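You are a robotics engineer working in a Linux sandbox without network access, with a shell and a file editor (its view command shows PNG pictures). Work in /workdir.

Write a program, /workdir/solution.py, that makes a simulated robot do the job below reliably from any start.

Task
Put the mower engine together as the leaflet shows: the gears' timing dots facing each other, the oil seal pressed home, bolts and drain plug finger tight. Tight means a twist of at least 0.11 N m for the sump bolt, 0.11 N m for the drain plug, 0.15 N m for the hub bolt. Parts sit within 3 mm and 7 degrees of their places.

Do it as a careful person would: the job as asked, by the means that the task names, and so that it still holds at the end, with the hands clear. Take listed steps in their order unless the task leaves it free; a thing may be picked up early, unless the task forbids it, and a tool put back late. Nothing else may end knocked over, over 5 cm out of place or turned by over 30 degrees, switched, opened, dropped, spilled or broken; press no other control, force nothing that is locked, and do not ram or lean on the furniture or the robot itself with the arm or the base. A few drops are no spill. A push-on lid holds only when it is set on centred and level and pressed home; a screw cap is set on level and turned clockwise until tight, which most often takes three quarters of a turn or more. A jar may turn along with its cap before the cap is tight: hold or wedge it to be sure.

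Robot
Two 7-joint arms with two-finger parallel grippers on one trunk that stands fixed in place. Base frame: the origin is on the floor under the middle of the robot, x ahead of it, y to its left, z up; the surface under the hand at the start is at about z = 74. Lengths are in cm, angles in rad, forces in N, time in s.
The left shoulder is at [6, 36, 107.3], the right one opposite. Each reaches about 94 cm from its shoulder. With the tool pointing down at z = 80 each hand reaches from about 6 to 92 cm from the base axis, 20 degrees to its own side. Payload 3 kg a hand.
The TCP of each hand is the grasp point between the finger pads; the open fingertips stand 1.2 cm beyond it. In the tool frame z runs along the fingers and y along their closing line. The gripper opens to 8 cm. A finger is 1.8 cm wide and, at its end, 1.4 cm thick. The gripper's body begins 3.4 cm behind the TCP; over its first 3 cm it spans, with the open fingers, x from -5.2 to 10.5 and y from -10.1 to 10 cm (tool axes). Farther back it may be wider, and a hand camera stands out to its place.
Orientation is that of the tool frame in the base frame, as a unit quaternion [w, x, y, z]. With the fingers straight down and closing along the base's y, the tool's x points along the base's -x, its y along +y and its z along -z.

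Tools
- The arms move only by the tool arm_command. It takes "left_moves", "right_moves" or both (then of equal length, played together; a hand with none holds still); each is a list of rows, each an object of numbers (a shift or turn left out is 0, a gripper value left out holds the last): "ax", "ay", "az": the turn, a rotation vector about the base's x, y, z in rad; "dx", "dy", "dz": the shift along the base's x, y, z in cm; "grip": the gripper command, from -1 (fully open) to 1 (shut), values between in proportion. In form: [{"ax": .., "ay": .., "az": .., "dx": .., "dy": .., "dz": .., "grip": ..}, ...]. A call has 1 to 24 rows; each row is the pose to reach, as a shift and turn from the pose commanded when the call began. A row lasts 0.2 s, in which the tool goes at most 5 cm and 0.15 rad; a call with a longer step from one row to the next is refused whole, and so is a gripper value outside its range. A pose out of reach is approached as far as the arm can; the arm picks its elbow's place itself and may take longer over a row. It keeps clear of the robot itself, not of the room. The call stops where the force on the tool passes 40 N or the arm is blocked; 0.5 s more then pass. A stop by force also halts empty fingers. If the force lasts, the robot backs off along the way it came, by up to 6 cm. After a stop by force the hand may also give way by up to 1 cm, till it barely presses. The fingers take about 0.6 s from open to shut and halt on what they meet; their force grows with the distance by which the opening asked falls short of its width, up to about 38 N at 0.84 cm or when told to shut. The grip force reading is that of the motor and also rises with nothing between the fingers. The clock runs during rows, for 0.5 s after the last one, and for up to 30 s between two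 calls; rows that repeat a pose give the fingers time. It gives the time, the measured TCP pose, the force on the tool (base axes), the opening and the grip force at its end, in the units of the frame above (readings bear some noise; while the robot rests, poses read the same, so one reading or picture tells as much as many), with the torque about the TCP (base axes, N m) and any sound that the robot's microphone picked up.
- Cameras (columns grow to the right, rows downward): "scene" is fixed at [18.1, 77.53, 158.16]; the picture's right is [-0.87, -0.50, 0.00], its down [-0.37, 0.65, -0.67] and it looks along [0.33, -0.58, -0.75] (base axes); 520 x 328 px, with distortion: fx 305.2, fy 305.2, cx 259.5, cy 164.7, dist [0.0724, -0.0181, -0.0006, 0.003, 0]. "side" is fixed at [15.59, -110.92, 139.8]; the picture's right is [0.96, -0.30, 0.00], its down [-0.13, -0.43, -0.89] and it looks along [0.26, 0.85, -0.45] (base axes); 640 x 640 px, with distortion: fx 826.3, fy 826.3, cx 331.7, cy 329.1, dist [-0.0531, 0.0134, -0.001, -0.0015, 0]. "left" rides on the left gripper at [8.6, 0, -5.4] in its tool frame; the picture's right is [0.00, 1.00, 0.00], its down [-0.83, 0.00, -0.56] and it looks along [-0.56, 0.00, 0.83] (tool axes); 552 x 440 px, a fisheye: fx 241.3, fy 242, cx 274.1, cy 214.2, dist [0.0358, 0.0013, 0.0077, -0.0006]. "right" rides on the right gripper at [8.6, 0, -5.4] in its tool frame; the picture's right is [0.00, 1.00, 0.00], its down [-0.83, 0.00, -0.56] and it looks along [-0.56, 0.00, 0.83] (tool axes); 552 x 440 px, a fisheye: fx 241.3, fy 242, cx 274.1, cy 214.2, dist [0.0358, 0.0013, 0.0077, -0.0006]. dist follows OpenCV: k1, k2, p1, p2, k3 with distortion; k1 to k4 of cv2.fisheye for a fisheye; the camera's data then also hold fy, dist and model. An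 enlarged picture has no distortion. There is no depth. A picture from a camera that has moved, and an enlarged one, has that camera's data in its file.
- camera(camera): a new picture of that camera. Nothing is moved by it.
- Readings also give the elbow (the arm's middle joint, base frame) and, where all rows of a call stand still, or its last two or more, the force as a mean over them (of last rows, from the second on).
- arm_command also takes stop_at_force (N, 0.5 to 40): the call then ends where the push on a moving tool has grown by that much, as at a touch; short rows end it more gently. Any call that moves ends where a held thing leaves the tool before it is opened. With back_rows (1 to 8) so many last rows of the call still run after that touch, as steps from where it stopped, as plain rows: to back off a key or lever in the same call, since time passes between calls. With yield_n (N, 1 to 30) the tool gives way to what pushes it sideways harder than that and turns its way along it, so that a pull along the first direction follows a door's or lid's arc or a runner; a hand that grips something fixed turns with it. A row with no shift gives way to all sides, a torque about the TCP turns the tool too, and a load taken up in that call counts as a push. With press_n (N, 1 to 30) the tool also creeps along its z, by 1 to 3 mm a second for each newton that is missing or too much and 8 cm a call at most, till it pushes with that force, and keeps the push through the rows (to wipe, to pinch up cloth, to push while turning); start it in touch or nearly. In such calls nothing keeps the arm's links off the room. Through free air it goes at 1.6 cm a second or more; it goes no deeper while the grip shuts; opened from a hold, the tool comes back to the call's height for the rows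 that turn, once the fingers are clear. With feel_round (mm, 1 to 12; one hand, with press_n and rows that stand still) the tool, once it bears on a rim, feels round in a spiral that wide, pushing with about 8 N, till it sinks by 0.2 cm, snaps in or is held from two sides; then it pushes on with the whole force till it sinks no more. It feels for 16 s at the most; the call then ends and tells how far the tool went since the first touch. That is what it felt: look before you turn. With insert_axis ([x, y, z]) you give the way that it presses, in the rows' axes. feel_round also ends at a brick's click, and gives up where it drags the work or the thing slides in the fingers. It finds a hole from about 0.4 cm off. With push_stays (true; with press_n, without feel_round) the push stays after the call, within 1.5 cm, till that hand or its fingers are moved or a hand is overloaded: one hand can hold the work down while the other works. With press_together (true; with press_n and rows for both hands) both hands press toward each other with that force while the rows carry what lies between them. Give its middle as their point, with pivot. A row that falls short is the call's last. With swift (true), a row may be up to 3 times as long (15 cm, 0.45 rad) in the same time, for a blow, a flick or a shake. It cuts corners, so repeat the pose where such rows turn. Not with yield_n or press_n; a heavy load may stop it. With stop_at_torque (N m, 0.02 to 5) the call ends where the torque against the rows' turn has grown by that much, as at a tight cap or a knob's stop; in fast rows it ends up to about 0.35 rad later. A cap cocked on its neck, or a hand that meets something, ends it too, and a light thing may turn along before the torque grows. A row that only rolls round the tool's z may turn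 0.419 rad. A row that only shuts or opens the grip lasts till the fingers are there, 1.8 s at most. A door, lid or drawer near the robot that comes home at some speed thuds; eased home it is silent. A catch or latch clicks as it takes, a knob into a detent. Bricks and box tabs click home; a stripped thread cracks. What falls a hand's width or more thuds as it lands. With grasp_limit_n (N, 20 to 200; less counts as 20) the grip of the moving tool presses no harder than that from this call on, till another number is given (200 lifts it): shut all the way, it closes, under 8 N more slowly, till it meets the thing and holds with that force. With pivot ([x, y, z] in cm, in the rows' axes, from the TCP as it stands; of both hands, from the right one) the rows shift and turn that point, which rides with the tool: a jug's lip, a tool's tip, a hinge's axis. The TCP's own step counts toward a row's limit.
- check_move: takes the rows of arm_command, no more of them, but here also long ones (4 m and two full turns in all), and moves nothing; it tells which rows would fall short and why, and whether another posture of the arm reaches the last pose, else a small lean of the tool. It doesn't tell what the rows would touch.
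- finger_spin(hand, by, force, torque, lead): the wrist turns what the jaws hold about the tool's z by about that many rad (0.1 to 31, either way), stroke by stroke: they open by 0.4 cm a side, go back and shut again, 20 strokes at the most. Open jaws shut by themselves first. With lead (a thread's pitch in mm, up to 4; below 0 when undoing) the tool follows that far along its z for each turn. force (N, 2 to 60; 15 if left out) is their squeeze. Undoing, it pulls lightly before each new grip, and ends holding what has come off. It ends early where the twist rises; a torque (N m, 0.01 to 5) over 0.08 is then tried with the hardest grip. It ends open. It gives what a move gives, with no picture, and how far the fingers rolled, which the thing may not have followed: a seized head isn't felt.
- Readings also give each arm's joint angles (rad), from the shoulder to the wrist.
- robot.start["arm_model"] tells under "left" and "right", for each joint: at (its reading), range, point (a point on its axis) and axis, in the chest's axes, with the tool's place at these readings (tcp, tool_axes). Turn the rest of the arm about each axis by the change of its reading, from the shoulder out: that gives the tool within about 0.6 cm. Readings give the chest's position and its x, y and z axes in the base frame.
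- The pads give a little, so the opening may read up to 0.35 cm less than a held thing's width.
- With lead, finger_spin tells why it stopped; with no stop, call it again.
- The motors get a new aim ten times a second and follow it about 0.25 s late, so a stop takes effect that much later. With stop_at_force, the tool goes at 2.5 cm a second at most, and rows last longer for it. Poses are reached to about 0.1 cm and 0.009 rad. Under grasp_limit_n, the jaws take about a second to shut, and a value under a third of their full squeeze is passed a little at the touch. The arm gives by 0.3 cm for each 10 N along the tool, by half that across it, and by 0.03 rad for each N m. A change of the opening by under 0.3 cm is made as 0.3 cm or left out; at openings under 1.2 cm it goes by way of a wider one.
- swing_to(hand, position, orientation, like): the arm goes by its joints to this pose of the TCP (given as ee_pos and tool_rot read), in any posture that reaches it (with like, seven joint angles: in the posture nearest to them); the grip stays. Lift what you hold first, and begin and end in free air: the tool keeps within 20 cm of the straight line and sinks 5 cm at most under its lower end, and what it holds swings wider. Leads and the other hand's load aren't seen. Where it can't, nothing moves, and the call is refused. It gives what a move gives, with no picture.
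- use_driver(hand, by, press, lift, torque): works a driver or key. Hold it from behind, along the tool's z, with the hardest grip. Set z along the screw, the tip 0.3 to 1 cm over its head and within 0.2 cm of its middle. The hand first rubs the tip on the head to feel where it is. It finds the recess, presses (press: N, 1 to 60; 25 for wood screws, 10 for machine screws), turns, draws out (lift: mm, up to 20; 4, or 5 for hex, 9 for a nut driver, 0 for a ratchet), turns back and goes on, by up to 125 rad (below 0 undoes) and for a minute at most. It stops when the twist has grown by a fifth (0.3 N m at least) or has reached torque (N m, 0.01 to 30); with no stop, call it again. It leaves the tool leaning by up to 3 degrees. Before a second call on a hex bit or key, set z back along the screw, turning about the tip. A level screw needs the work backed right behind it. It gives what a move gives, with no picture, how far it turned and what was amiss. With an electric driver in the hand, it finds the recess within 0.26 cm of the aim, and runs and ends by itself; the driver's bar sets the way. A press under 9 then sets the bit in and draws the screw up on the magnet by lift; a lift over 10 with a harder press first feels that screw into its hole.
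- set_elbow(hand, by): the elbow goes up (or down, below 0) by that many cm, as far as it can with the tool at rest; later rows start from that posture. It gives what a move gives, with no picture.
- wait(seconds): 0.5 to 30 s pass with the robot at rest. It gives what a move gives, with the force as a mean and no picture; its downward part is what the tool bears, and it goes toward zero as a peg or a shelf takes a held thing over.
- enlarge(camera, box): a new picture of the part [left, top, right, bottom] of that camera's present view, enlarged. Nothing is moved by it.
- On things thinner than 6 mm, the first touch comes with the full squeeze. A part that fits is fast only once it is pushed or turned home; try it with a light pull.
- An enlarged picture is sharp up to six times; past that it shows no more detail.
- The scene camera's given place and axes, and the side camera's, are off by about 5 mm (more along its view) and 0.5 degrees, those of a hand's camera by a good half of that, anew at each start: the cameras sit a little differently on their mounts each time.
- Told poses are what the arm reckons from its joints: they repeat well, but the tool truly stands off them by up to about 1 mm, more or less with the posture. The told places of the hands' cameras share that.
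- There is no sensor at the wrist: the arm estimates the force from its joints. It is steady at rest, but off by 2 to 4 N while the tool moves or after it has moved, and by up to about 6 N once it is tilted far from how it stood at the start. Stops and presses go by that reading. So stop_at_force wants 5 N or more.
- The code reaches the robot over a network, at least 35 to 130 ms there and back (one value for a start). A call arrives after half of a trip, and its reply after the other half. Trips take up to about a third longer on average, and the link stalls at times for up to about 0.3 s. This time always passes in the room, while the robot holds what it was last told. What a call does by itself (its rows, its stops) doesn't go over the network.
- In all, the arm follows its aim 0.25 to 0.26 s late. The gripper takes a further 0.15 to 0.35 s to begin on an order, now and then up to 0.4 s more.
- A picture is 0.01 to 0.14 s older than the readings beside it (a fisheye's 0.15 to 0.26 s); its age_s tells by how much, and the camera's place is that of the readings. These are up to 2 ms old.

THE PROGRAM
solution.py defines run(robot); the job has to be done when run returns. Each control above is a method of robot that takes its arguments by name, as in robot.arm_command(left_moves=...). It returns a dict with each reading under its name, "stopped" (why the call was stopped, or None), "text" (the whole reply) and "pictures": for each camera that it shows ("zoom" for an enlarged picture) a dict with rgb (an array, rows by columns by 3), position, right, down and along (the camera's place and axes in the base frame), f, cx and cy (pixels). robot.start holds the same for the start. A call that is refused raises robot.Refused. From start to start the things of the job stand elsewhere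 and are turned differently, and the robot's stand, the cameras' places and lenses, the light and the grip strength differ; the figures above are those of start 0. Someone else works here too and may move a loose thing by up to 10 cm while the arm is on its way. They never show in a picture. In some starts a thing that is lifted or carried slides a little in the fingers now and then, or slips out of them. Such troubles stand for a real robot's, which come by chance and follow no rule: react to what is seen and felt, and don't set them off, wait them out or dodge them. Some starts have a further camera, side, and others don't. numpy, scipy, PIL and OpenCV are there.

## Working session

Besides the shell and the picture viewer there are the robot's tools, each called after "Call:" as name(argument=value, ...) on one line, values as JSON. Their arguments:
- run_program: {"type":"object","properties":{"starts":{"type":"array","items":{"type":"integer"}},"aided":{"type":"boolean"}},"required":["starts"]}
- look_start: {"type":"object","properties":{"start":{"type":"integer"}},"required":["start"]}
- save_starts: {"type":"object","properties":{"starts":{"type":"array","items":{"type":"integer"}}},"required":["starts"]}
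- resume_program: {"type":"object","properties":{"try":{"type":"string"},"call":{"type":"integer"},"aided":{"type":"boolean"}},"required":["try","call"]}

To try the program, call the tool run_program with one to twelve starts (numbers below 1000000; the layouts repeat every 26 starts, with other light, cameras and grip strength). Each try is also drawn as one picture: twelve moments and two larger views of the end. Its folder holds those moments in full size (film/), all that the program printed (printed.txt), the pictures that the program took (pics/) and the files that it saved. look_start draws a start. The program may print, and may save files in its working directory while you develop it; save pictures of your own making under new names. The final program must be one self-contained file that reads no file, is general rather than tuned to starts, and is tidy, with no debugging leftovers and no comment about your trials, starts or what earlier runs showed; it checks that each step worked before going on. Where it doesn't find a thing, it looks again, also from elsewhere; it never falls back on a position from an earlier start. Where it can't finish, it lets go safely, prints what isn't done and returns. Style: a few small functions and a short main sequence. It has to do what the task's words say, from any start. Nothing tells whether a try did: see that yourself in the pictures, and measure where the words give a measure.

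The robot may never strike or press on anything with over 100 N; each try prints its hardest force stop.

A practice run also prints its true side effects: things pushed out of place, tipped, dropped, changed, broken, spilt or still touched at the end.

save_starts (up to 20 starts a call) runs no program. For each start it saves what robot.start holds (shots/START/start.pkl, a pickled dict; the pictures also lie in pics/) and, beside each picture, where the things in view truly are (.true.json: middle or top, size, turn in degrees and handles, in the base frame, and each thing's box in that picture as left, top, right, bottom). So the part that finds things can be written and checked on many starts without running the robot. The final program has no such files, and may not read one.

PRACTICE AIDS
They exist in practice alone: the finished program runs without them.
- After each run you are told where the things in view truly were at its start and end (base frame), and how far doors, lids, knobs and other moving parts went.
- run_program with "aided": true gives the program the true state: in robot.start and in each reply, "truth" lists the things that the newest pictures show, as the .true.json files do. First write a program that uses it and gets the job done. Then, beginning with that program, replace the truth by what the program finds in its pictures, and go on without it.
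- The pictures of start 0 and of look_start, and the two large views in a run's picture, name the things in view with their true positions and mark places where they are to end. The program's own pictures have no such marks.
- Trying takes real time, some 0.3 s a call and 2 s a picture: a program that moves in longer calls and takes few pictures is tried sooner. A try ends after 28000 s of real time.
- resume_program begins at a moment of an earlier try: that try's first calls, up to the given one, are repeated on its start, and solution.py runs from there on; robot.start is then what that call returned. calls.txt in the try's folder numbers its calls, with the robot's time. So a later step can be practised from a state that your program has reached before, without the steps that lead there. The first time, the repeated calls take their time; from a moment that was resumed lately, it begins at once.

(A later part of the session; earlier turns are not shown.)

```bash
cd /workdir && cat src/c_vision.py src/d_arms.py
```

```text
# --------------------------------------------------------------------------------------- vision

class View:
    """One picture with its camera; mount is the correction of the camera's told place."""

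    def __init__(self, picture, mount, screens=()):
        self.lens, self.rgb, self.screens = picture, picture.get('rgb'), list(screens)
        u, _, v = np.linalg.svd(np.c_[picture['right'], picture['down'], picture['along']])
        self.told = pose(picture['position'], u @ v)
        self.set_mount(mount)

    def set_mount(self, mount):
        self.mount = np.array(mount, float)
        self.frame = self.told @ pose(mount[:3], turn(mount[3:]))
        self.eye = self.frame[:3, 3]

    def pixels(self, points):
        x, y, z = np.moveaxis((points - self.eye) @ self.frame[:3, :3], -1, 0)
        if self.lens.get('model') == 'fisheye':
            off = np.hypot(x, y) + 1e-9
            angle = np.arctan2(off, z)
            gain = angle * np.polyval([*self.lens['dist'][::-1], 1], angle ** 2) / off
        else:
            gain = 1 / np.maximum(z, .1)
        return np.stack([self.lens['f'] * gain * x + self.lens['cx'],
                         self.lens.get('fy', self.lens['f']) * gain * y + self.lens['cy']], -1)

    def scale(self, point):
        """Pixels per cm at a point."""
        return self.lens['f'] / max(2., (point - self.eye) @ self.frame[:3, 2])

    def covers(self, pixels, border=3):
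        return ((pixels > border) & (pixels < np.array(self.rgb.shape[1::-1]) - 1 - border)).all(-1)

    def sees(self, points, screens=()):
        clear = self.covers(self.pixels(points))
        for model, frame in (*self.screens, *screens):
            back = inv(frame)
            clear[clear] = ~model.hides(carry(back, points[clear]), carry(back, self.eye))
        return clear

    def tones(self):
        return cv2.GaussianBlur(np.sqrt(self.rgb.astype('f4') + 4), (0, 0), 1.1)

    def reddened(self):
        """The same view with only its redness as tones."""
        view = View(self.lens, self.mount, self.screens)
        view.tones = np.maximum(self.tones[..., :1] - self.tones[..., 1:2], -.3).repeat(3, -1)
        return view

    def sample(self, pixels):
        grid = pixels.astype('f4').reshape(len(pixels), -1, 2)
        return cv2.remap(self.tones, grid, None, cv2.INTER_LINEAR, borderMode=cv2.BORDER_REPLICATE).reshape(
            *pixels.shape[:-1], 3)

    def slopes(self):
        return [cv2.Sobel(self.tones, -1, *order, scale=1 / 8) for order in ((1, 0), (0, 1))]

    def grain(self):
        """The slope of the tones that noise alone gives."""
        return max(.02, float(np.percentile(norm(self.slopes[0][::3, ::3], axis=-1), 45)))

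    def edge_maps(self):
        """How clearly each pixel lies on an edge, for eight directions of the edge's normal."""
        dx, dy = self.slopes
        xx, xy, yy = ((a * b).sum(-1) for a, b in ((dx, dx), (dx, dy), (dy, dy)))
        across = [np.sqrt(np.maximum(0, xx * math.cos(a) ** 2 + xy * math.sin(2 * a) + yy * math.sin(a) ** 2))
                  for a in np.arange(8) * math.pi / 8]
        excess = np.stack([across[k] - 1.5 * across[k - 4] for k in range(8)], -1) - 1.5 * self.grain
        return (255 * np.tanh(np.maximum(excess, 0) / (.05 + 2 * self.grain))).astype('u1')

    def model_edges(self, model, frame, screens):
        """The visible edge points of a model, their pixel normals and spots on its material."""
        edges = model.edges(carry(inv(frame), self.eye))
        edges = edges[self.sees(carry(frame, edges[:, :3]), screens)]
        points = carry(frame, edges[:, :3])
        along = self.pixels(carry(frame, edges[:, :3] + .01 * edges[:, 3:6])) - self.pixels(points)
        return points, unit(along[:, ::-1] * [1, -1]), carry(frame, edges[:, 6:])

    def match(self, pixels, normals, reach):
        """For each pixel, how far along its normal the likeliest edge lies, and whether there is one."""
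        steps = np.arange(-math.ceil(reach) - 2, math.ceil(reach) + 3.)
        profile = self.sample(pixels[:, None] + normals[:, None] * steps[:, None])
        slope, steps = norm(profile[:, 2:] - profile[:, :-2], axis=-1) / 2, steps[2:-2]
        before, here, after = slope[:, :-2], slope[:, 1:-1], slope[:, 2:]
        peak = (here >= before) & (here > after) & (here > .02 + 2.5 * self.grain)
        best = np.argmax(peak * np.sqrt(here) * np.exp(-1.2 * (steps / reach) ** 2), 1)
        rows = np.arange(len(pixels)), best
        fraction = (before - after)[rows] / np.minimum(2 * (before - 2 * here + after)[rows], -1e-6)
        return steps[best] + np.clip(fraction, -.5, .5), peak[rows]


def search(model, views, frames, shifts, step, screens=()):
    """Edge scores of the model, for each of the frames under each of the shifts."""
    scores, counts = np.zeros((2, len(frames), len(shifts)))
    for view in views:
        width = 1 + 2 * int(.6 * step * view.scale(frames[0][:3, 3]))
        maps = cv2.dilate(view.edge_maps, cv2.getStructuringElement(cv2.MORPH_ELLIPSE, (width, width)))
        for k, frame in enumerate(frames):
            points, normals, _ = view.model_edges(model, frame, screens)
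            some = slice(None, None, 1 + len(points) // 160)
            pixels = view.pixels(points[some] + shifts[:, None])
            inside = view.covers(pixels)
            u, v = np.moveaxis((pixels + .5).astype(int) * inside[..., None], -1, 0)
            way = np.round(np.arctan2(normals[some, 1], normals[some, 0]) * 8 / math.pi).astype(int) % 8
            scores[k] += (maps[v, u, way] * inside).sum(1) / 255
            counts[k] += inside.sum(1)
    return scores / np.maximum(counts, 1 + .6 * counts.max())


def refine(model, views, frame, slack, reach=.3, screens=(), axes=np.eye(3), centre=(0, 0, 0)):
    """Fit a model's pose to the pictures' edges; returns the pose and the share of edges that fit.

    slack is the spread of shift and turn (about centre) along the given axes. Six more numbers
    set the cameras' mount free as well.
    """
    slack = np.r_[slack, np.zeros(12 - len(slack))]
    free, mount, middle = np.flatnonzero(slack), views[0].mount, carry(frame, centre)

    def state(x):
        for view in views if slack[6:].any() else ():
            view.set_mount(mount + x[6:])
        return shifted(turned(frame, axes @ x[3:6], middle), axes @ x[:3])

    x, share = np.zeros(12), 0.
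    for spread in np.geomspace(reach, .05, 3 + int(reach / .1)).tolist() + [.05]:
        now, pairs, total = state(x), [], 0
        for view in views:
            points, normals, _ = view.model_edges(model, now, screens)
            total += len(points)
            if len(points):
                width, pixels = max(2., spread * view.scale(middle)), view.pixels(points)
                offset, found = view.match(pixels, normals, width)
                goals = (pixels * normals).sum(1) + offset
                pairs.append((view, carry(inv(now), points[found]), normals[found], goals[found], .3 * width))

        def misses(x):
            now = state(x)
            return np.concatenate([((view.pixels(carry(now, points)) * normals).sum(1) - goals) / sigma
                                   for view, points, normals, goals, sigma in pairs])

        if sum(len(pair[1]) for pair in pairs) < 12:
            return frame, 0.
        miss, prior = misses(x), x[free] / slack[free]
        rates = np.array([(misses(x + 1e-3 * slack * (np.arange(12) == k)) - miss) / 1e-3 for k in free]).T
        step = np.zeros(len(free))
        for _ in range(6):
            weighted = rates.T * .3 / (1 + (miss + rates @ step) ** 2) ** 1.5
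            step = -np.linalg.solve(weighted @ rates + np.eye(len(free)), weighted @ miss + prior)
        x[free] += step * slack[free]
        share = np.exp(-(miss + rates @ step) ** 2 / 8).sum() / total
    return state(x), share


# ----------------------------------------------------------------------------------------- arms

DOWN = pose(axes=np.diag([-1., 1., -1.]))


class Trouble(Exception):
    """A step went wrong; the text says how."""


class Arm:
    """The kinematics of one arm, for many postures at once."""

    def __init__(self, start, name):
        model, chest = start['arm_model'][name], pose(start['chest position'], np.array(start['chest axes']).T)
        self.zero, self.range = np.array(model['at']), np.array(model['range'])
        self.points, self.axes = carry(chest, model['point']), unit(np.array(model['axis']) @ chest[:3, :3].T)
        self.tool = chest @ pose(model['tcp'], np.array(model['tool_axes']).T)
        self.shoulder = self.points[0]

    def forward(self, joints):
        frames = np.tile(np.eye(4), (len(joints), 1, 1))
        points, axes = np.zeros((2, len(joints), 7, 3))
        for k in range(7):
            axes[:, k] = frames[:, :3, :3] @ self.axes[k]
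            points[:, k] = frames[:, :3, :3] @ self.points[k] + frames[:, :3, 3]
            frames[:, :3, 3] -= points[:, k]
            frames[:, :3] = turn(axes[:, k] * (joints[:, k] - self.zero[k])[:, None]) @ frames[:, :3]
            frames[:, :3, 3] += points[:, k]
        return frames @ self.tool, points, axes

    def solve(self, goals, joints, rounds=30):
        """Postures for the goals from the given ones, and their strain (inf where none is found)."""
        low, high = (self.range + [.1, -.1]).T
        for step in range(rounds + 1):
            tools, points, axes = self.forward(joints)
            error = np.c_[(goals[:, :3, 3] - tools[:, :3, 3]) / 30,
                          Rotation.from_matrix(goals[:, :3, :3] @ tools[:, :3, :3].mT).as_rotvec()]
            pinch = np.maximum(0, low + .4 - joints) - np.maximum(0, joints - high + .4)
            if step == rounds:
                strain = 4 * (pinch ** 2).sum(1) + .3 * joints[:, 2] ** 2 + .1 * joints[:, 4] ** 2
                return joints, np.where((norm(error, axis=1) < .004) & (joints[:, 3] > .55), strain, np.inf)
            rates = np.concatenate([np.cross(axes, tools[:, None, :3, 3] - points) / 30, axes], 2).mT
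            ease = (pinch - joints * [0, 0, .15, 0, .05, 0, 0]) * (step < rounds - 8)
            rest = error - (rates @ ease[..., None])[..., 0]
            change = ease + (rates.mT @ np.linalg.solve(rates @ rates.mT + 1e-3 * np.eye(6), rest[..., None]))[..., 0]
            joints = np.clip(joints + change / np.maximum(1, 2.5 * abs(change).max(1, keepdims=True)), low, high)

    def postures(self, goals):
        """The easiest posture for each goal, and its strain."""
        seeds = np.tile([0, .3, 0, 1.7, 0, 1.2, 0], (3, len(goals), 1))
        seeds[..., 0] = np.arctan2(*(goals[:, 1::-1, 3] - self.shoulder[1::-1]).T) * self.axes[0, 2]
        seeds[..., 6] = np.array([-2.7, -.8, 1.1])[:, None]
        joints, strain = self.solve(np.tile(goals, (3, 1, 1)), seeds.reshape(-1, 7))
        best = strain.reshape(3, -1).argmin(0) * len(goals) + np.arange(len(goals))
        return joints[best], strain[best]

    def balls(self, joints):
        """Centres of balls of about 5.5 cm radius that fill the forearm and the wrist."""
        _, points, axes = self.forward(joints)
        elbow, wrist, across = points[:, 3], points[:, 4], axes[:, 5]
        return np.stack([wrist + share * (elbow - wrist) + side * across
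                         for share in (0, .2, .4) for side in (-7, 0, 7)], 1)


class Hand:
    """One arm with its gripper and camera."""

    def __init__(self, robot, name, readings):
        self.robot, self.name, self.readings = robot, name, readings
        self.arm, self.mount = Arm(robot.start, name), np.zeros(6)
        self.lens = {key: value for key, value in robot.start['pictures'][name].items() if key != 'rgb'}
        self.size = np.array(robot.start['pictures'][name]['rgb'].shape[1::-1])
        self.camera, self.aim = inv(self.tool) @ View(self.lens, self.mount).told, self.tool

    def call(self, control, **arguments):
        reply = getattr(self.robot, control)(**arguments)
        self.readings.update(reply)
        return reply

    def reading(self, name):
        return np.array(self.readings[f'{self.name}_{name}'])

    @property
    def tool(self):
        return pose(self.reading('ee_pos'), Rotation.from_quat(np.roll(self.reading('tool_rot'), -1)).as_matrix())

    @property
    def opening(self):
        return float(self.reading('opening'))

    def note_aim(self, aim, reply):
        """Keep track of the commanded pose; after a stop it is the measured one."""
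        near = norm((aim - self.tool)[:3, 3]) < .3 and norm(rotation_between(aim, self.tool)) < .03
        self.aim = aim if near and not reply['stopped'] else self.tool
        return not reply['stopped']

    def send(self, steps, grip=None, **options):
        """Play rows of shift and turn; returns whether nothing stopped them."""
        rows = [dict(zip(('dx', 'dy', 'dz', 'ax', 'ay', 'az'), map(float, step))) for step in steps]
        if grip is not None:
            rows = [{**row, 'grip': float(np.clip(1 - grip / 4, -1, 1))} for row in rows]
        reply = self.call('arm_command', **{self.name + '_moves': rows}, **options)
        aim = shifted(turned(self.aim, steps[-1][3:], self.aim[:3, 3]), steps[-1][:3])
        return self.note_aim(self.tool if 'press_n' in options else aim, reply)

    def grip(self, opening, **options):
        self.send(np.zeros((2, 6)), opening, **options)

    def move(self, goal, guard=None, stride=3., **options):
        """Go straight to a pose; a guard stops at that force. Returns whether nothing stopped it."""
        way = np.r_[goal[:3, 3] - self.aim[:3, 3], rotation_between(self.aim, goal)]
        count = math.ceil(max(norm(way[:3]) / stride, norm(way[3:]) / .12, 1))
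        if guard:
            options['stop_at_force'] = guard
        for done in range(0, count, 22):
            shares = np.minimum(np.arange(1, min(22, count - done) + 3), min(22, count - done)) / count
            if not self.send(shares[:, None] * way, **options):
                return False
        return True

    def creep(self, goal, guard=10., stride=1.):
        """A guarded move that goes on as long as it gains ground. Returns the distance still to go."""
        left = math.inf
        for _ in range(6):
            free = self.move(goal, guard, stride)
            before, left = left, norm(goal[:3, 3] - self.tool[:3, 3])
            if free or left < .05 or left > before - .08:
                break
        return left

    def press(self, force, rows=12):
        """Push straight down, giving way to the sides; the push stays on afterwards."""
        self.send(np.zeros((rows, 6)), press_n=force, yield_n=2, insert_axis=[0, 0, -1])

    def swing(self, goal, joints):
        turn_to = np.roll(Rotation.from_matrix(goal[:3, :3]).as_quat(), 1)
        reply = self.call('swing_to', hand=self.name, position=goal[:3, 3].tolist(), orientation=turn_to.tolist(),
                          like=joints.tolist())
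        return self.note_aim(goal, reply)

    def view_from(self, tool):
        """What the camera would see from a pose of the tool; it has no picture."""
        camera = tool @ self.camera
        axes = dict(zip(('right', 'down', 'along', 'position'), camera[:3].T))
        return View({**self.lens, **axes}, self.mount, [(Model(HAND_BODY + fingers(self.opening)), tool)])

    def look(self, points=None):
        """An enlarged picture that takes in the points, or else the whole picture."""
        aim = self.view_from(self.tool)
        if points is None:
            return View(self.robot.camera(camera=self.name)['pictures'][self.name], self.mount, aim.screens)
        pixels = aim.pixels(points)
        pixels = np.clip(pixels, 20, (self.size[0] - 20, self.lens['cy'] + 135))
        half = np.clip(np.ptp(pixels, axis=0).max() / 2, 46, 170)
        middle = np.clip((pixels.min(0) + pixels.max(0)) / 2, half, self.size - half)
        frame = np.r_[middle - half, middle + half].astype(int).tolist()
        return View(self.robot.enlarge(camera=self.name, box=frame)['pictures']['zoom'], self.mount, aim.screens)
```

```bash
cd /workdir && cat src/e_planning.py src/f_handling.py
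```

```text
# ------------------------------------------------------------------------------------- planning

CRUISE = 34
Fit = collections.namedtuple('Fit', 'seats mouth tips width drop spins', defaults=(24,))
FITS = {  # where a part sits and first meets the engine; how it is gripped, and how far it may slide down by itself
    'crank gear': Fit([(0, 0, 7)], 18.15, 1.28, 3.1, 6, 1),
    'camshaft': Fit([(*CAM, 2.4)], 4.1, 6.2, 1.44, .3, 1),
    'strainer': Fit([(*STRAINER, 5.8)], 7.22, 1.9, 2, .3),
    'governor gear': Fit([(*GOVERNOR, 7)], 10, 1.3, 1.6, .6, 16),
    'washer': Fit([(0, 0, 9.2)], 18.15, .05, 3.8, 6),
    'spool': Fit([(*GOVERNOR, 9.05)], 10, .45, 1.3, .4),
    'dowel': Fit([(*at, 6.8) for at in DOWEL_HOLES], 8, 1.45, 1, .2),
    'gasket': Fit([(0, 0, 8)], 9.2, -.7, .87, .95, 1),
    'cover': Fit([(0, 0, 8.12)], 16.6, 3.5, 4.36, .3, 1),
    'sump bolt': Fit([(*at, 7.75) for at in BOLT_HOLES], 11.1, 4.5, 1.3, 2.2),
    'drain plug': Fit([(*DRAIN, 11.2)], 11.6, 1.45, 1.7, .2, 6),
    'seal': Fit([(0, 0, 13.5)], 18.15, .2, 3.38, 1),
    'pulley': Fit([(0, 0, 13.9)], 18.15, .6, 4.8, 1),
    'hub': Fit([(0, 0, 15.7)], 18.15, 1.9, 5.2, .3),
    'hub bolt': Fit([(0, 0, 18)], 18.9, 2.55, 1.55, .4),
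}
GASKET_GRIPS, COVER_WEIGHT = [(-7.88, .3), (-7.86, 1.2), (5.07, 2.5)], (-1.6, 2.4, 0)
Grasps = collections.namedtuple('Grasps', 'tools cost width opening')
Plan = collections.namedtuple('Plan', 'cost hand grasp width opening fetch_joints seat seat_joints')


class Thing:
    """A part, a fixture or an unknown obstacle, and where it is."""

    def __init__(self, kind, frame, model=None):
        self.kind, self.frame, self.model = kind, frame, model or MODELS[kind]
        self.seated = False

    @property
    def place(self):
        return self.frame[:3, 3]

    @property
    def lying(self):
        return tilt_of(self.frame) > .6

    def blocks(self):
        """Upright prisms from the floor up that cover the thing."""
        lean = math.sin(tilt_of(self.frame))
        for prism in self.model.prisms:
            ends = carry(self.frame, [(x, y, z) for x, y, _ in prism.circles for z in (prism.low, prism.high)])
            radii = np.repeat(prism.circles[:, 2], 2) + .1 * isinstance(prism, Gear)
            circles = np.c_[ends[:, :2], radii][::1 if lean > .1 else 2]
            yield Prism(circles, 0, (ends[:, 2] + lean * radii).max(), None if lean > .1 else prism.wall)

    def corners(self, margin):
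        """Points round the thing, to aim a picture at."""
        middles = carry(self.frame, [(x, y, z) for prism in self.model.prisms for x, y, _ in prism.circles
                                     for z in (prism.low, prism.high)])
        radii = np.array([r for prism in self.model.prisms for r in prism.circles[:, 2] for _ in range(2)])
        ways = np.r_[np.eye(3), -np.eye(3)] @ self.frame[:3, :3].T
        reach = radii[:, None] * [1, 1, 0, 1, 1, 0] + margin
        return (middles[:, None] + reach[..., None] * ways).reshape(-1, 3)


@functools.cache
def hand_skin(opening):
    """Points on the hand, each with the room that it needs."""
    pads = Model(fingers(opening)).skin(.35)
    return np.r_[np.c_[pads, np.where(pads[:, 2] > -1, .03, .12)], np.c_[BODY_SKIN, np.full(len(BODY_SKIN), .3)]]


def sides(blocks, points, reach):
    """For each block near the points: the block, which points, and their level distance from it."""
    low, high = points.min(0) - reach, points.max(0) + reach
    for block in blocks:
        if block.high > low[2] and (abs(np.clip(block.middle, low[:2], high[:2]) - block.middle) < block.radius).all():
            near = np.flatnonzero(points[:, 2] < block.high + reach)
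            near = near[(abs(points[near, :2] - block.middle) < block.radius + reach).all(1)]
            side = block.beside(points[near])
            yield block, near, np.maximum(side, -side - block.wall) if block.wall else side


def crowding(blocks, points, room):
    """A cost for each set of points: it grows as they near the blocks, and is inf where one lacks its room."""
    count, size = points.shape[:2]
    points, cost = points.reshape(-1, 3), np.zeros(count)
    for block, near, side in sides(blocks, points, 2 + room.max()):
        above, gaps = points[near, 2] - block.high, np.full(count, 9.)
        np.minimum.at(gaps, near // size, np.hypot(np.maximum(side, 0), np.maximum(above, 0)) - room[near % size])
        cost += np.where(gaps < 0, np.inf, np.exp(-abs(gaps) / .4))
    return cost


def lift_needed(blocks, points, room):
    """How far each set of points has to rise for every point to have its room above the blocks."""
    count, size = points.shape[:2]
    points, lift = points.reshape(-1, 3), np.zeros(count)
    for block, near, side in sides(blocks, points, room.max()):
        need = room[near % size]
        np.maximum.at(lift, near // size, (side < need) * (block.high + need - points[near, 2]))
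    return lift


def spread(tools, points):
    return points[:, :3] @ tools[:, :3, :3].mT + tools[:, None, :3, 3]


def raised(frames, lifts):
    frames = frames.copy()
    frames[..., 2, 3] += lifts
    return frames


def spins(count):
    return np.array([flat(0, 0, 0, k * 2 * math.pi / count) for k in range(count)])


def upright_grasp(tips, tilt):
    """The tool over the z axis, leaning about its closing line, with its lowest corner at a height."""
    low, aside = 1.2 * math.cos(tilt) + .9 * abs(math.sin(tilt)), 1.2 * abs(math.sin(tilt)) - .9 * math.cos(tilt)
    return pose((math.copysign(max(aside, 0), tilt), 0, tips + low), turn(tilt * Y)) @ DOWN


def standing_grasps(thing):
    fit = FITS[thing.kind]
    for tilt in np.radians([0, 15, -15, 30, -30, 40, -40, 50, -50]):
        grasp = upright_grasp(fit.tips, tilt)
        if thing.kind == 'gasket':
            tools = np.array([flat(*at, 0, side * math.pi / 2) @ grasp for at in GASKET_GRIPS for side in (-1, 1)])
        else:
            tools = spins(6 if thing.kind == 'drain plug' else 24) @ grasp
        sag = .6 * abs(tools[:, :3, 1] @ np.cross(COVER_WEIGHT, Z)) * (thing.kind == 'cover')
        yield Grasps(tools, 2 * abs(tilt) + sag, fit.width, fit.width + .9)


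def lying_grasps(thing, floor):
    """Grasps of a bolt, by its shank or its head, that leave its tip free."""
    shank, flange = thing.model.prisms[1:3]
    local = inv(flat(*thing.place[:2], floor + .08, heading(thing.frame[:3, 2]))) @ thing.frame
    crest, face = carry(local, (0, 0, flange.low))[0] - flange.radius * local[2, 2], carry(local, (0, 0, flange.high))
    for lean in np.radians([50, 40, 30, 15, 0]):
        grasps = upright_grasp(0, lean) @ spins(2)
        corner = carry(grasps[0], (-.9, 0, 1.2))[0]
        if shank.high > 4:
            x = crest - .2 - corner - (2 * flange.radius - .2) * math.tan(lean)
            yield Grasps(inv(local) @ flat(x, 0) @ grasps, 2 * abs(lean - .4), 2 * shank.radius, 2 * shank.radius + .9)
        if lean:
            x, z = face[0] + .1 + 1.8 * math.cos(lean) - corner, max(0, face[2] - 1.8 * math.sin(lean))
            width = FITS[thing.kind].width
            yield Grasps(inv(local) @ flat(x, 0, z) @ grasps, 1.5 + 2 * abs(lean - .6), width, width + .9)


def rough_grasps(thing, floor):
    """Grasps from all sides of a lying thing, good enough to shift it."""
    skin, length = carry(thing.frame, thing.model.skin(.2)), thing.model.height
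    ways = np.r_[grid([.2, .5, .8, 1, 1.2], range(-45, 46, 15), range(-45, 46, 15), [0, 180]),
                 grid([.5], [90], range(-40, 41, 20), [0, 180])]
    share, (skew, lean, flip) = ways[:, 0], np.radians(ways[:, 1:]).T
    tools = np.array([flat(*carry(thing.frame, length * at * Z)[:2], floor + .08, heading(thing.frame[:3, 2]) + yaw)
                      @ upright_grasp(0, tilt) for at, yaw, tilt in zip(share, skew + flip, lean)])
    x, y, z = np.moveaxis(spread(inv(tools), skin), -1, 0)
    between = (abs(x) < 1.05) & (z < 1.35)
    low, high = np.where(between, y, 9).min(1), np.where(between, y, -9).max(1)
    tools[:, :3, 3] += tools[:, :3, 1] * ((low + high) / 2)[:, None]
    openings = np.ceil((high - low + .55) / .3) * .3
    covered = ((abs(x) < .8) & (z < 1.1) & (z > -.6)).sum(1)
    costs = 3 * abs(np.sin(2 * skew)) + abs(lean) + 2 * abs(share - .5) + 60 / (covered + 1)
    for opening in np.unique(openings[(covered > 15) & (openings < 8)]):
        some = (covered > 15) & (openings == opening)
        yield Grasps(inv(thing.frame) @ tools[some], costs[some], None, opening)


class Scene:
    """What is known of the bench, and the hands that work on it."""

    def __init__(self, hands, bench):
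        self.hands, self.bench, self.level = hands, bench, bench[2, 3]
        self.case = Thing('case', bench, CASE)
        self.things = [self.case, Thing('racks', bench, RACKS)]
        self.bare = grid(range(-14, 30, 2), range(-42, 46, 2)) + bench[:2, 3]

    def blocks(self, but=None):
        top = box(-200, 200, -200, 200, 0, self.level)
        return [top, *(block for thing in self.things if thing is not but for block in thing.blocks())]

    def screens(self, but=None):
        return [(thing.model, thing.frame) for thing in self.things if thing is not but]

    def floor(self, point):
        """The height of what a loose thing at this point rests on."""
        return self.level + PLATE.high * (PLATE.beside(carry(inv(self.bench), point)) < .3)

    def reach(self, hand, tools, costs, blocks):
        """Adds the arm's strain to the costs of tool poses; gives the postures at cruising height too."""
        costs, joints, open_ones = costs.copy(), np.zeros((len(tools), 7)), np.flatnonzero(np.isfinite(costs))
        if len(open_ones):
            tools = tools[open_ones]
            low, strain = hand.arm.postures(tools)
            halfway, between = hand.arm.solve(raised(tools, self.level + 14 - tools[:, 2, 3]), low, 12)
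            joints[open_ones], above = hand.arm.solve(raised(tools, self.level + CRUISE - tools[:, 2, 3]), halfway, 20)
            balls = hand.arm.balls(low)
            costs[open_ones] += strain + (between + above) / 2 + crowding(blocks, balls, np.full(balls.shape[1], 6.))
        return costs, joints

    def releases(self, tools, fit, blocks):
        """The lowest free tool poses above these, and their costs."""
        skin = hand_skin(fit.width + .5)
        lifts = lift_needed(blocks, spread(tools, skin), skin[:, 3] + .1)
        tools = raised(tools, lifts)
        cost = crowding(blocks, spread(tools, skin), skin[:, 3]) + .3 * lifts + 3 * np.maximum(0, -tools[:, 2, 0] - .3)
        return tools, np.where(lifts > fit.drop, np.inf, cost)

    def fetches(self, thing, anyhow=False):
        """For each hand and each set of grasps: what they cost, and the postures above them."""
        blocks = self.blocks(thing if thing.lying else None)
        floor = self.floor(thing.place)
        families = (rough_grasps if anyhow else lying_grasps)(thing, floor) if thing.lying else standing_grasps(thing)
        for grasps in families:
            tools, skin = thing.frame @ grasps.tools, hand_skin(grasps.opening)
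            crowd = grasps.cost + crowding(blocks, spread(tools, skin), skin[:, 3])
            for hand in self.hands:
                yield hand, grasps, *self.reach(hand, tools, crowd, blocks)

    def plan(self, thing, seat):
        """The best way for one hand to bring a thing to a seat, or None."""
        fit, blocks, best = FITS[thing.kind], self.blocks(thing), Plan(np.inf, *[None] * 7)
        for hand, grasps, fetch, joints in self.fetches(thing):
            if fetch.min() < best.cost:
                count = len(fetch) if fit.spins == 1 else 2 if thing.lying else 1
                some = np.repeat([k for k in fetch.argsort()[:count] if fetch[k] < best.cost], fit.spins)
                tools = seat @ np.tile(spins(fit.spins), (len(some) // fit.spins, 1, 1)) @ grasps.tools[some]
                tools, cost = self.releases(tools, fit, blocks)
                cost, end_joints = self.reach(hand, tools, cost + fetch[some], blocks)
                k = cost.argmin()
                if cost[k] < best.cost:
                    grasp = grasps.tools[some[k]]
                    best = Plan(cost[k], hand, grasp, *grasps[2:], joints[some[k]], tools[k] @ inv(grasp), end_joints[k])
        return best if best.hand else None

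    def clearings(self, thing):
        """Spots of bare bench top, the roomiest and handiest first."""
        spots = np.c_[self.bare, np.full(len(self.bare), self.level)]
        room = np.min([block.beside(spots) + 4 * (block.high < self.level + 4) for block in self.blocks(thing)[1:]], 0)
        worth = 2 * np.minimum(room, thing.model.radius + 11) - .08 * norm(spots - thing.place, axis=1)
        worth -= .15 * abs(spots[:, 0] - 52) + .1 * abs(spots[:, 1])
        chosen = []
        for spot in spots[np.argsort(-worth)]:
            if len(chosen) < 5 and all(norm(spot - other) > 9 for other in chosen):
                chosen.append(spot)
        return chosen

    def plan_shift(self, thing, seat, skip=0):
        """A way to set a thing down at a place from where it can be brought to its seat, or None."""
        options = sorted(((cost, hand, grasps.tools[k], *grasps[2:], joints[k])
                          for hand, grasps, costs, joints in self.fetches(thing, True)
                          for k, cost in enumerate(costs) if cost == costs.min() < np.inf), key=lambda way: way[0])
        start, blocks = thing.frame, self.blocks(thing)
        foot = pose((*carry(start, thing.model.height / 2 * Z)[:2], self.floor(thing.place)))
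        for cost, hand, grasp, width, opening, joints in (options * (skip + 1))[skip:skip + 3]:
            for spot in self.clearings(thing):
                frames, skin = pose(spot) @ spins(12) @ inv(foot) @ start, hand_skin(opening + .5)
                tools = frames @ grasp
                costs, ends = self.reach(hand, tools, crowding(blocks, spread(tools, skin), skin[:, 3]), blocks)
                for k in np.argsort(costs + abs(ends - joints).max(1) / 4)[:min(3, np.isfinite(costs).sum())]:
                    thing.frame = frames[k]
                    onward, thing.frame = self.plan(thing, seat), start
                    if onward:
                        return Plan(cost + onward.cost, hand, grasp, width, opening, joints, frames[k], ends[k])
        return None


# ------------------------------------------------------------------------------------- handling

def rise(scene, hand):
    gap = scene.level + CRUISE - hand.tool[2, 3]
    if gap > 1:
        lifts = np.minimum([.4, 1, 2, 3.5, 6, *range(9, int(gap) + 8, 4)], gap)
        hand.send(np.outer(lifts[:np.argmax(lifts) + 1], [0, 0, 1, 0, 0, 0]))


def park(scene, hand):
    goal = pose((30, math.copysign(62, hand.arm.shoulder[1]), scene.level + CRUISE + 4)) @ DOWN
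    if norm(goal[:3, 3] - hand.tool[:3, 3]) > 3:
        rise(scene, hand)
        hand.swing(goal, hand.arm.postures(goal[None])[0][0])


def fly(scene, hand, tool, joints):
    """Bring a hand to cruising height above a pose; the other hand makes room first."""
    rise(scene, hand)
    for other in scene.hands:
        if other is not hand:
            park(scene, other)
    hand.swing(raised(tool, scene.level + CRUISE - tool[2, 3]), joints)


def lower(scene, hand, goal, opening=None, last=0.):
    """Down to a pose: briskly through free air, guarded near things and over the last stretch."""
    skin = hand_skin(round(hand.opening, 1))
    brisk = max(last, scene.level + 11 - goal[2, 3], lift_needed(scene.blocks(), spread(goal[None], skin), skin[:, 3] + 2)[0])
    if hand.tool[2, 3] > goal[2, 3] + brisk + 1:
        hand.move(raised(goal, brisk), stride=4, grip=opening)
    elif opening:
        hand.grip(opening)
    if norm(goal[:3, 3] - hand.tool[:3, 3]) > .15 and hand.creep(goal) > .3:
        raise Trouble('the hand met something on its way down')


def locate(scene, thing, views, span=1., sweep=None):
    """Fit a resting thing to the pictures, within span of where it was thought to be."""
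    screens, centre = scene.screens(thing), (0, 0, thing.model.height / 2)
    keyed, middle = thing.lying or FITS[thing.kind].spins < 24, carry(thing.frame, centre)
    sweep = sweep or min(.3, span / thing.model.radius / 4 * (1 + 2 * thing.lying))
    angles = np.linspace(-sweep, sweep, max(7, int(sweep / .05))) if keyed else [0]
    frames = [turned(thing.frame, angle * Z, middle) for angle in angles]
    steps = np.linspace(-span, span, 21)
    shifts = grid(steps, steps, [0])
    scores = search(thing.model, views, frames, shifts, span / 10, screens) - .03 * norm(shifts, axis=1) / span
    k, j = np.unravel_index(scores.argmax(), scores.shape)
    frame = shifted(frames[k], shifts[j])
    slack = (.2, .2, .1, 0, .05, .05) if thing.lying else (.2, .2, .05, 0, 0, .03 * keyed)
    axes = turn(heading(frame[:3, 2]) * Z) if thing.lying else np.eye(3)
    frame, share = refine(thing.model, views, frame, slack, max(.12, span / 6), screens, axes, centre)
    if share < .35:
        raise Trouble(f'the {thing.kind} is not where it was')
    thing.frame = frame


def pick(scene, thing, plan):
    hand, views = plan.hand, []
    fly(scene, hand, thing.frame @ plan.grasp, plan.fetch_joints)
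    for height, opening, span in ((11, 8, 1.2), (3.5, None, .3)):
        lower(scene, hand, raised(thing.frame @ plan.grasp, height), opening)
        views.append(hand.look(thing.corners(span + .4)))
        locate(scene, thing, views, span)
    hand.grip(plan.opening)
    if hand.creep(thing.frame @ plan.grasp, stride=.5) > .25:
        raise Trouble(f'the fingers did not get down round the {thing.kind}')
    hand.grip(0, grasp_limit_n=20 if thing.kind in ('gasket', 'seal') else 200)
    if hand.opening < .4 or plan.width and not plan.width - .45 < hand.opening < plan.width + .35:
        raise Trouble(f'the fingers missed the {thing.kind}')
    grasp = inv(thing.frame) @ hand.tool
    scene.things.remove(thing)
    return grasp


def ferry(scene, hand, thing, grasp, goal, joints):
    """Carry the held thing to above a tool pose, as low as the things on the way allow."""
    start, end = hand.reading('joint angles'), hand.arm.solve(goal[None], joints[None])[0][0]
    legs = math.ceil(max(norm(goal[:3, 3] - hand.tool[:3, 3]) / 9, abs(end - start).max() / .5))
    postures = np.linspace(start, end, 6 * legs + 1)
    tools = hand.arm.forward(postures)[0]
    tools[0], tools[-1] = hand.aim, goal
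    tools[:-1, 2, 3] = hand.aim[2, 3]
    points = np.r_[hand_skin(round(hand.opening, 1))[:, :3], carry(inv(grasp), thing.model.skin(.8))]
    balls = hand.arm.balls(hand.arm.solve(tools, postures)[0])
    lifts = np.maximum(lift_needed(scene.blocks(), spread(tools, points), np.full(len(points), 1.8)),
                       lift_needed(scene.blocks(), balls, np.full(balls.shape[1], 6.)))
    heights = np.maximum.accumulate(tools[:, 2, 3] + lifts)[[*range(6, len(tools), 6), -1]]
    tools = raised(tools[::6], heights - tools[::6, 2, 3])
    postures = hand.arm.solve(tools, postures[::6])[0]
    if not (hand.move(tools[0], stride=1) and all(map(hand.swing, tools[1:], postures[1:]))):
        raise Trouble(f'the {thing.kind} slipped out')


def regard(scene, hand, thing, grasp):
    """Look at the held thing; returns the tool's true pose in the thing's frame."""
    thing.frame, model = hand.tool @ inv(grasp), thing.model
    view, screens, centre = hand.look(thing.corners(.8)), scene.screens(), grasp[:3, 3]
    views = [view.reddened() if thing.kind == 'gasket' else view]
    side, up = hand.tool[:3, 1], thing.frame[:3, 2]
    axes = np.c_[unit(np.cross(side, up)), side, up]
    spin = .05 * (FITS[thing.kind].spins < 24)

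    def loose(frame, handicap):
        frame, share = refine(model, views, frame, (.2, .06, .2, .05, .08, spin), .4 + model.radius / 20, screens, axes, centre)
        return share - handicap, frame

    fits = [refine(model, views, thing.frame, (.12, .06, .04, 0, 0, spin), .25, screens, axes, centre)[::-1],
            loose(thing.frame, .06)]
    if max(fit[0] for fit in fits) < .7:
        turns = grid([0], np.linspace(-.3, .3, 9), np.linspace(-.18, .18, 9) if model.radius > 5 else [0]) @ axes.T
        frames = [turned(thing.frame, vector, hand.tool[:3, 3]) for vector in turns]
        shifts = grid(np.linspace(-.6, .6, 9), [0], np.linspace(-1.2, .3, 11)) @ axes.T
        scores = search(model, views, frames, shifts, .15 + model.radius / 50, screens) - .05 * norm(shifts, axis=1)
        k, j = np.unravel_index(scores.argmax(), scores.shape)
        fits.append(loose(shifted(frames[k], shifts[j]), .1))
    share, thing.frame = max(fits, key=lambda fit: fit[0])
    if share < .3:
        raise Trouble(f'the {thing.kind} is not seen in the hand')
    return inv(thing.frame) @ hand.tool


def sight_case(scene, hand, near, held=()):
    """How far from its known place this hand sees the engine, round a point."""
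    views = [hand.look(), hand.look(near + 4 * grid((-1, 1), (-1, 1), (0,)))]
    target = next((thing for thing in scene.things if thing.kind == 'cover' and thing.seated), scene.case)
    screens = scene.screens(target) + [(thing.model, thing.frame) for thing in held]
    shifts = grid(*[np.linspace(-.4, .4, 11)] * 2, (-.12, 0, .12))
    scores = search(target.model, views, [target.frame], shifts, .08, screens)[0] - .1 * norm(shifts, axis=1)
    frame, share = refine(target.model, views, shifted(target.frame, shifts[scores.argmax()]),
                          (.1, .1, .06, 0, 0, 0), .12, screens)
    return (frame[:3, 3] - target.place) * (share > .3)


def bring(scene, thing, plan, grasp):
    """Carry the held thing over its seat and line it up; returns the tool's pose with the thing at its lowest."""
    hand, mouth = plan.hand, scene.level + FITS[thing.kind].mouth
    gap = max(0, mouth - plan.seat[2, 3]) + .8
    ferry(scene, hand, thing, grasp, raised(plan.seat @ grasp, gap), plan.seat_joints)
    lower(scene, hand, raised(plan.seat @ grasp, gap), last=2)
    grasp = regard(scene, hand, thing, grasp)
    offset = sight_case(scene, hand, (*plan.seat[:2, 3], min(mouth, scene.level + 11)), [thing])
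    goal = shifted(plan.seat, offset) @ grasp
    hand.move(raised(goal, gap - .4), stride=.5)
    return goal


def shift(scene, thing, plan):
    """Set a thing down at a handier place."""
    hand, grasp = plan.hand, pick(scene, thing, plan)
    ferry(scene, hand, thing, grasp, raised(plan.seat @ grasp, 2), plan.seat_joints)
    lower(scene, hand, raised(plan.seat @ grasp, 1.5))
    hand.creep(raised(plan.seat @ grasp, .1), stride=.4)
    hand.grip(hand.opening + 1.5)
    thing.frame = plan.seat
    scene.things.append(thing)
```

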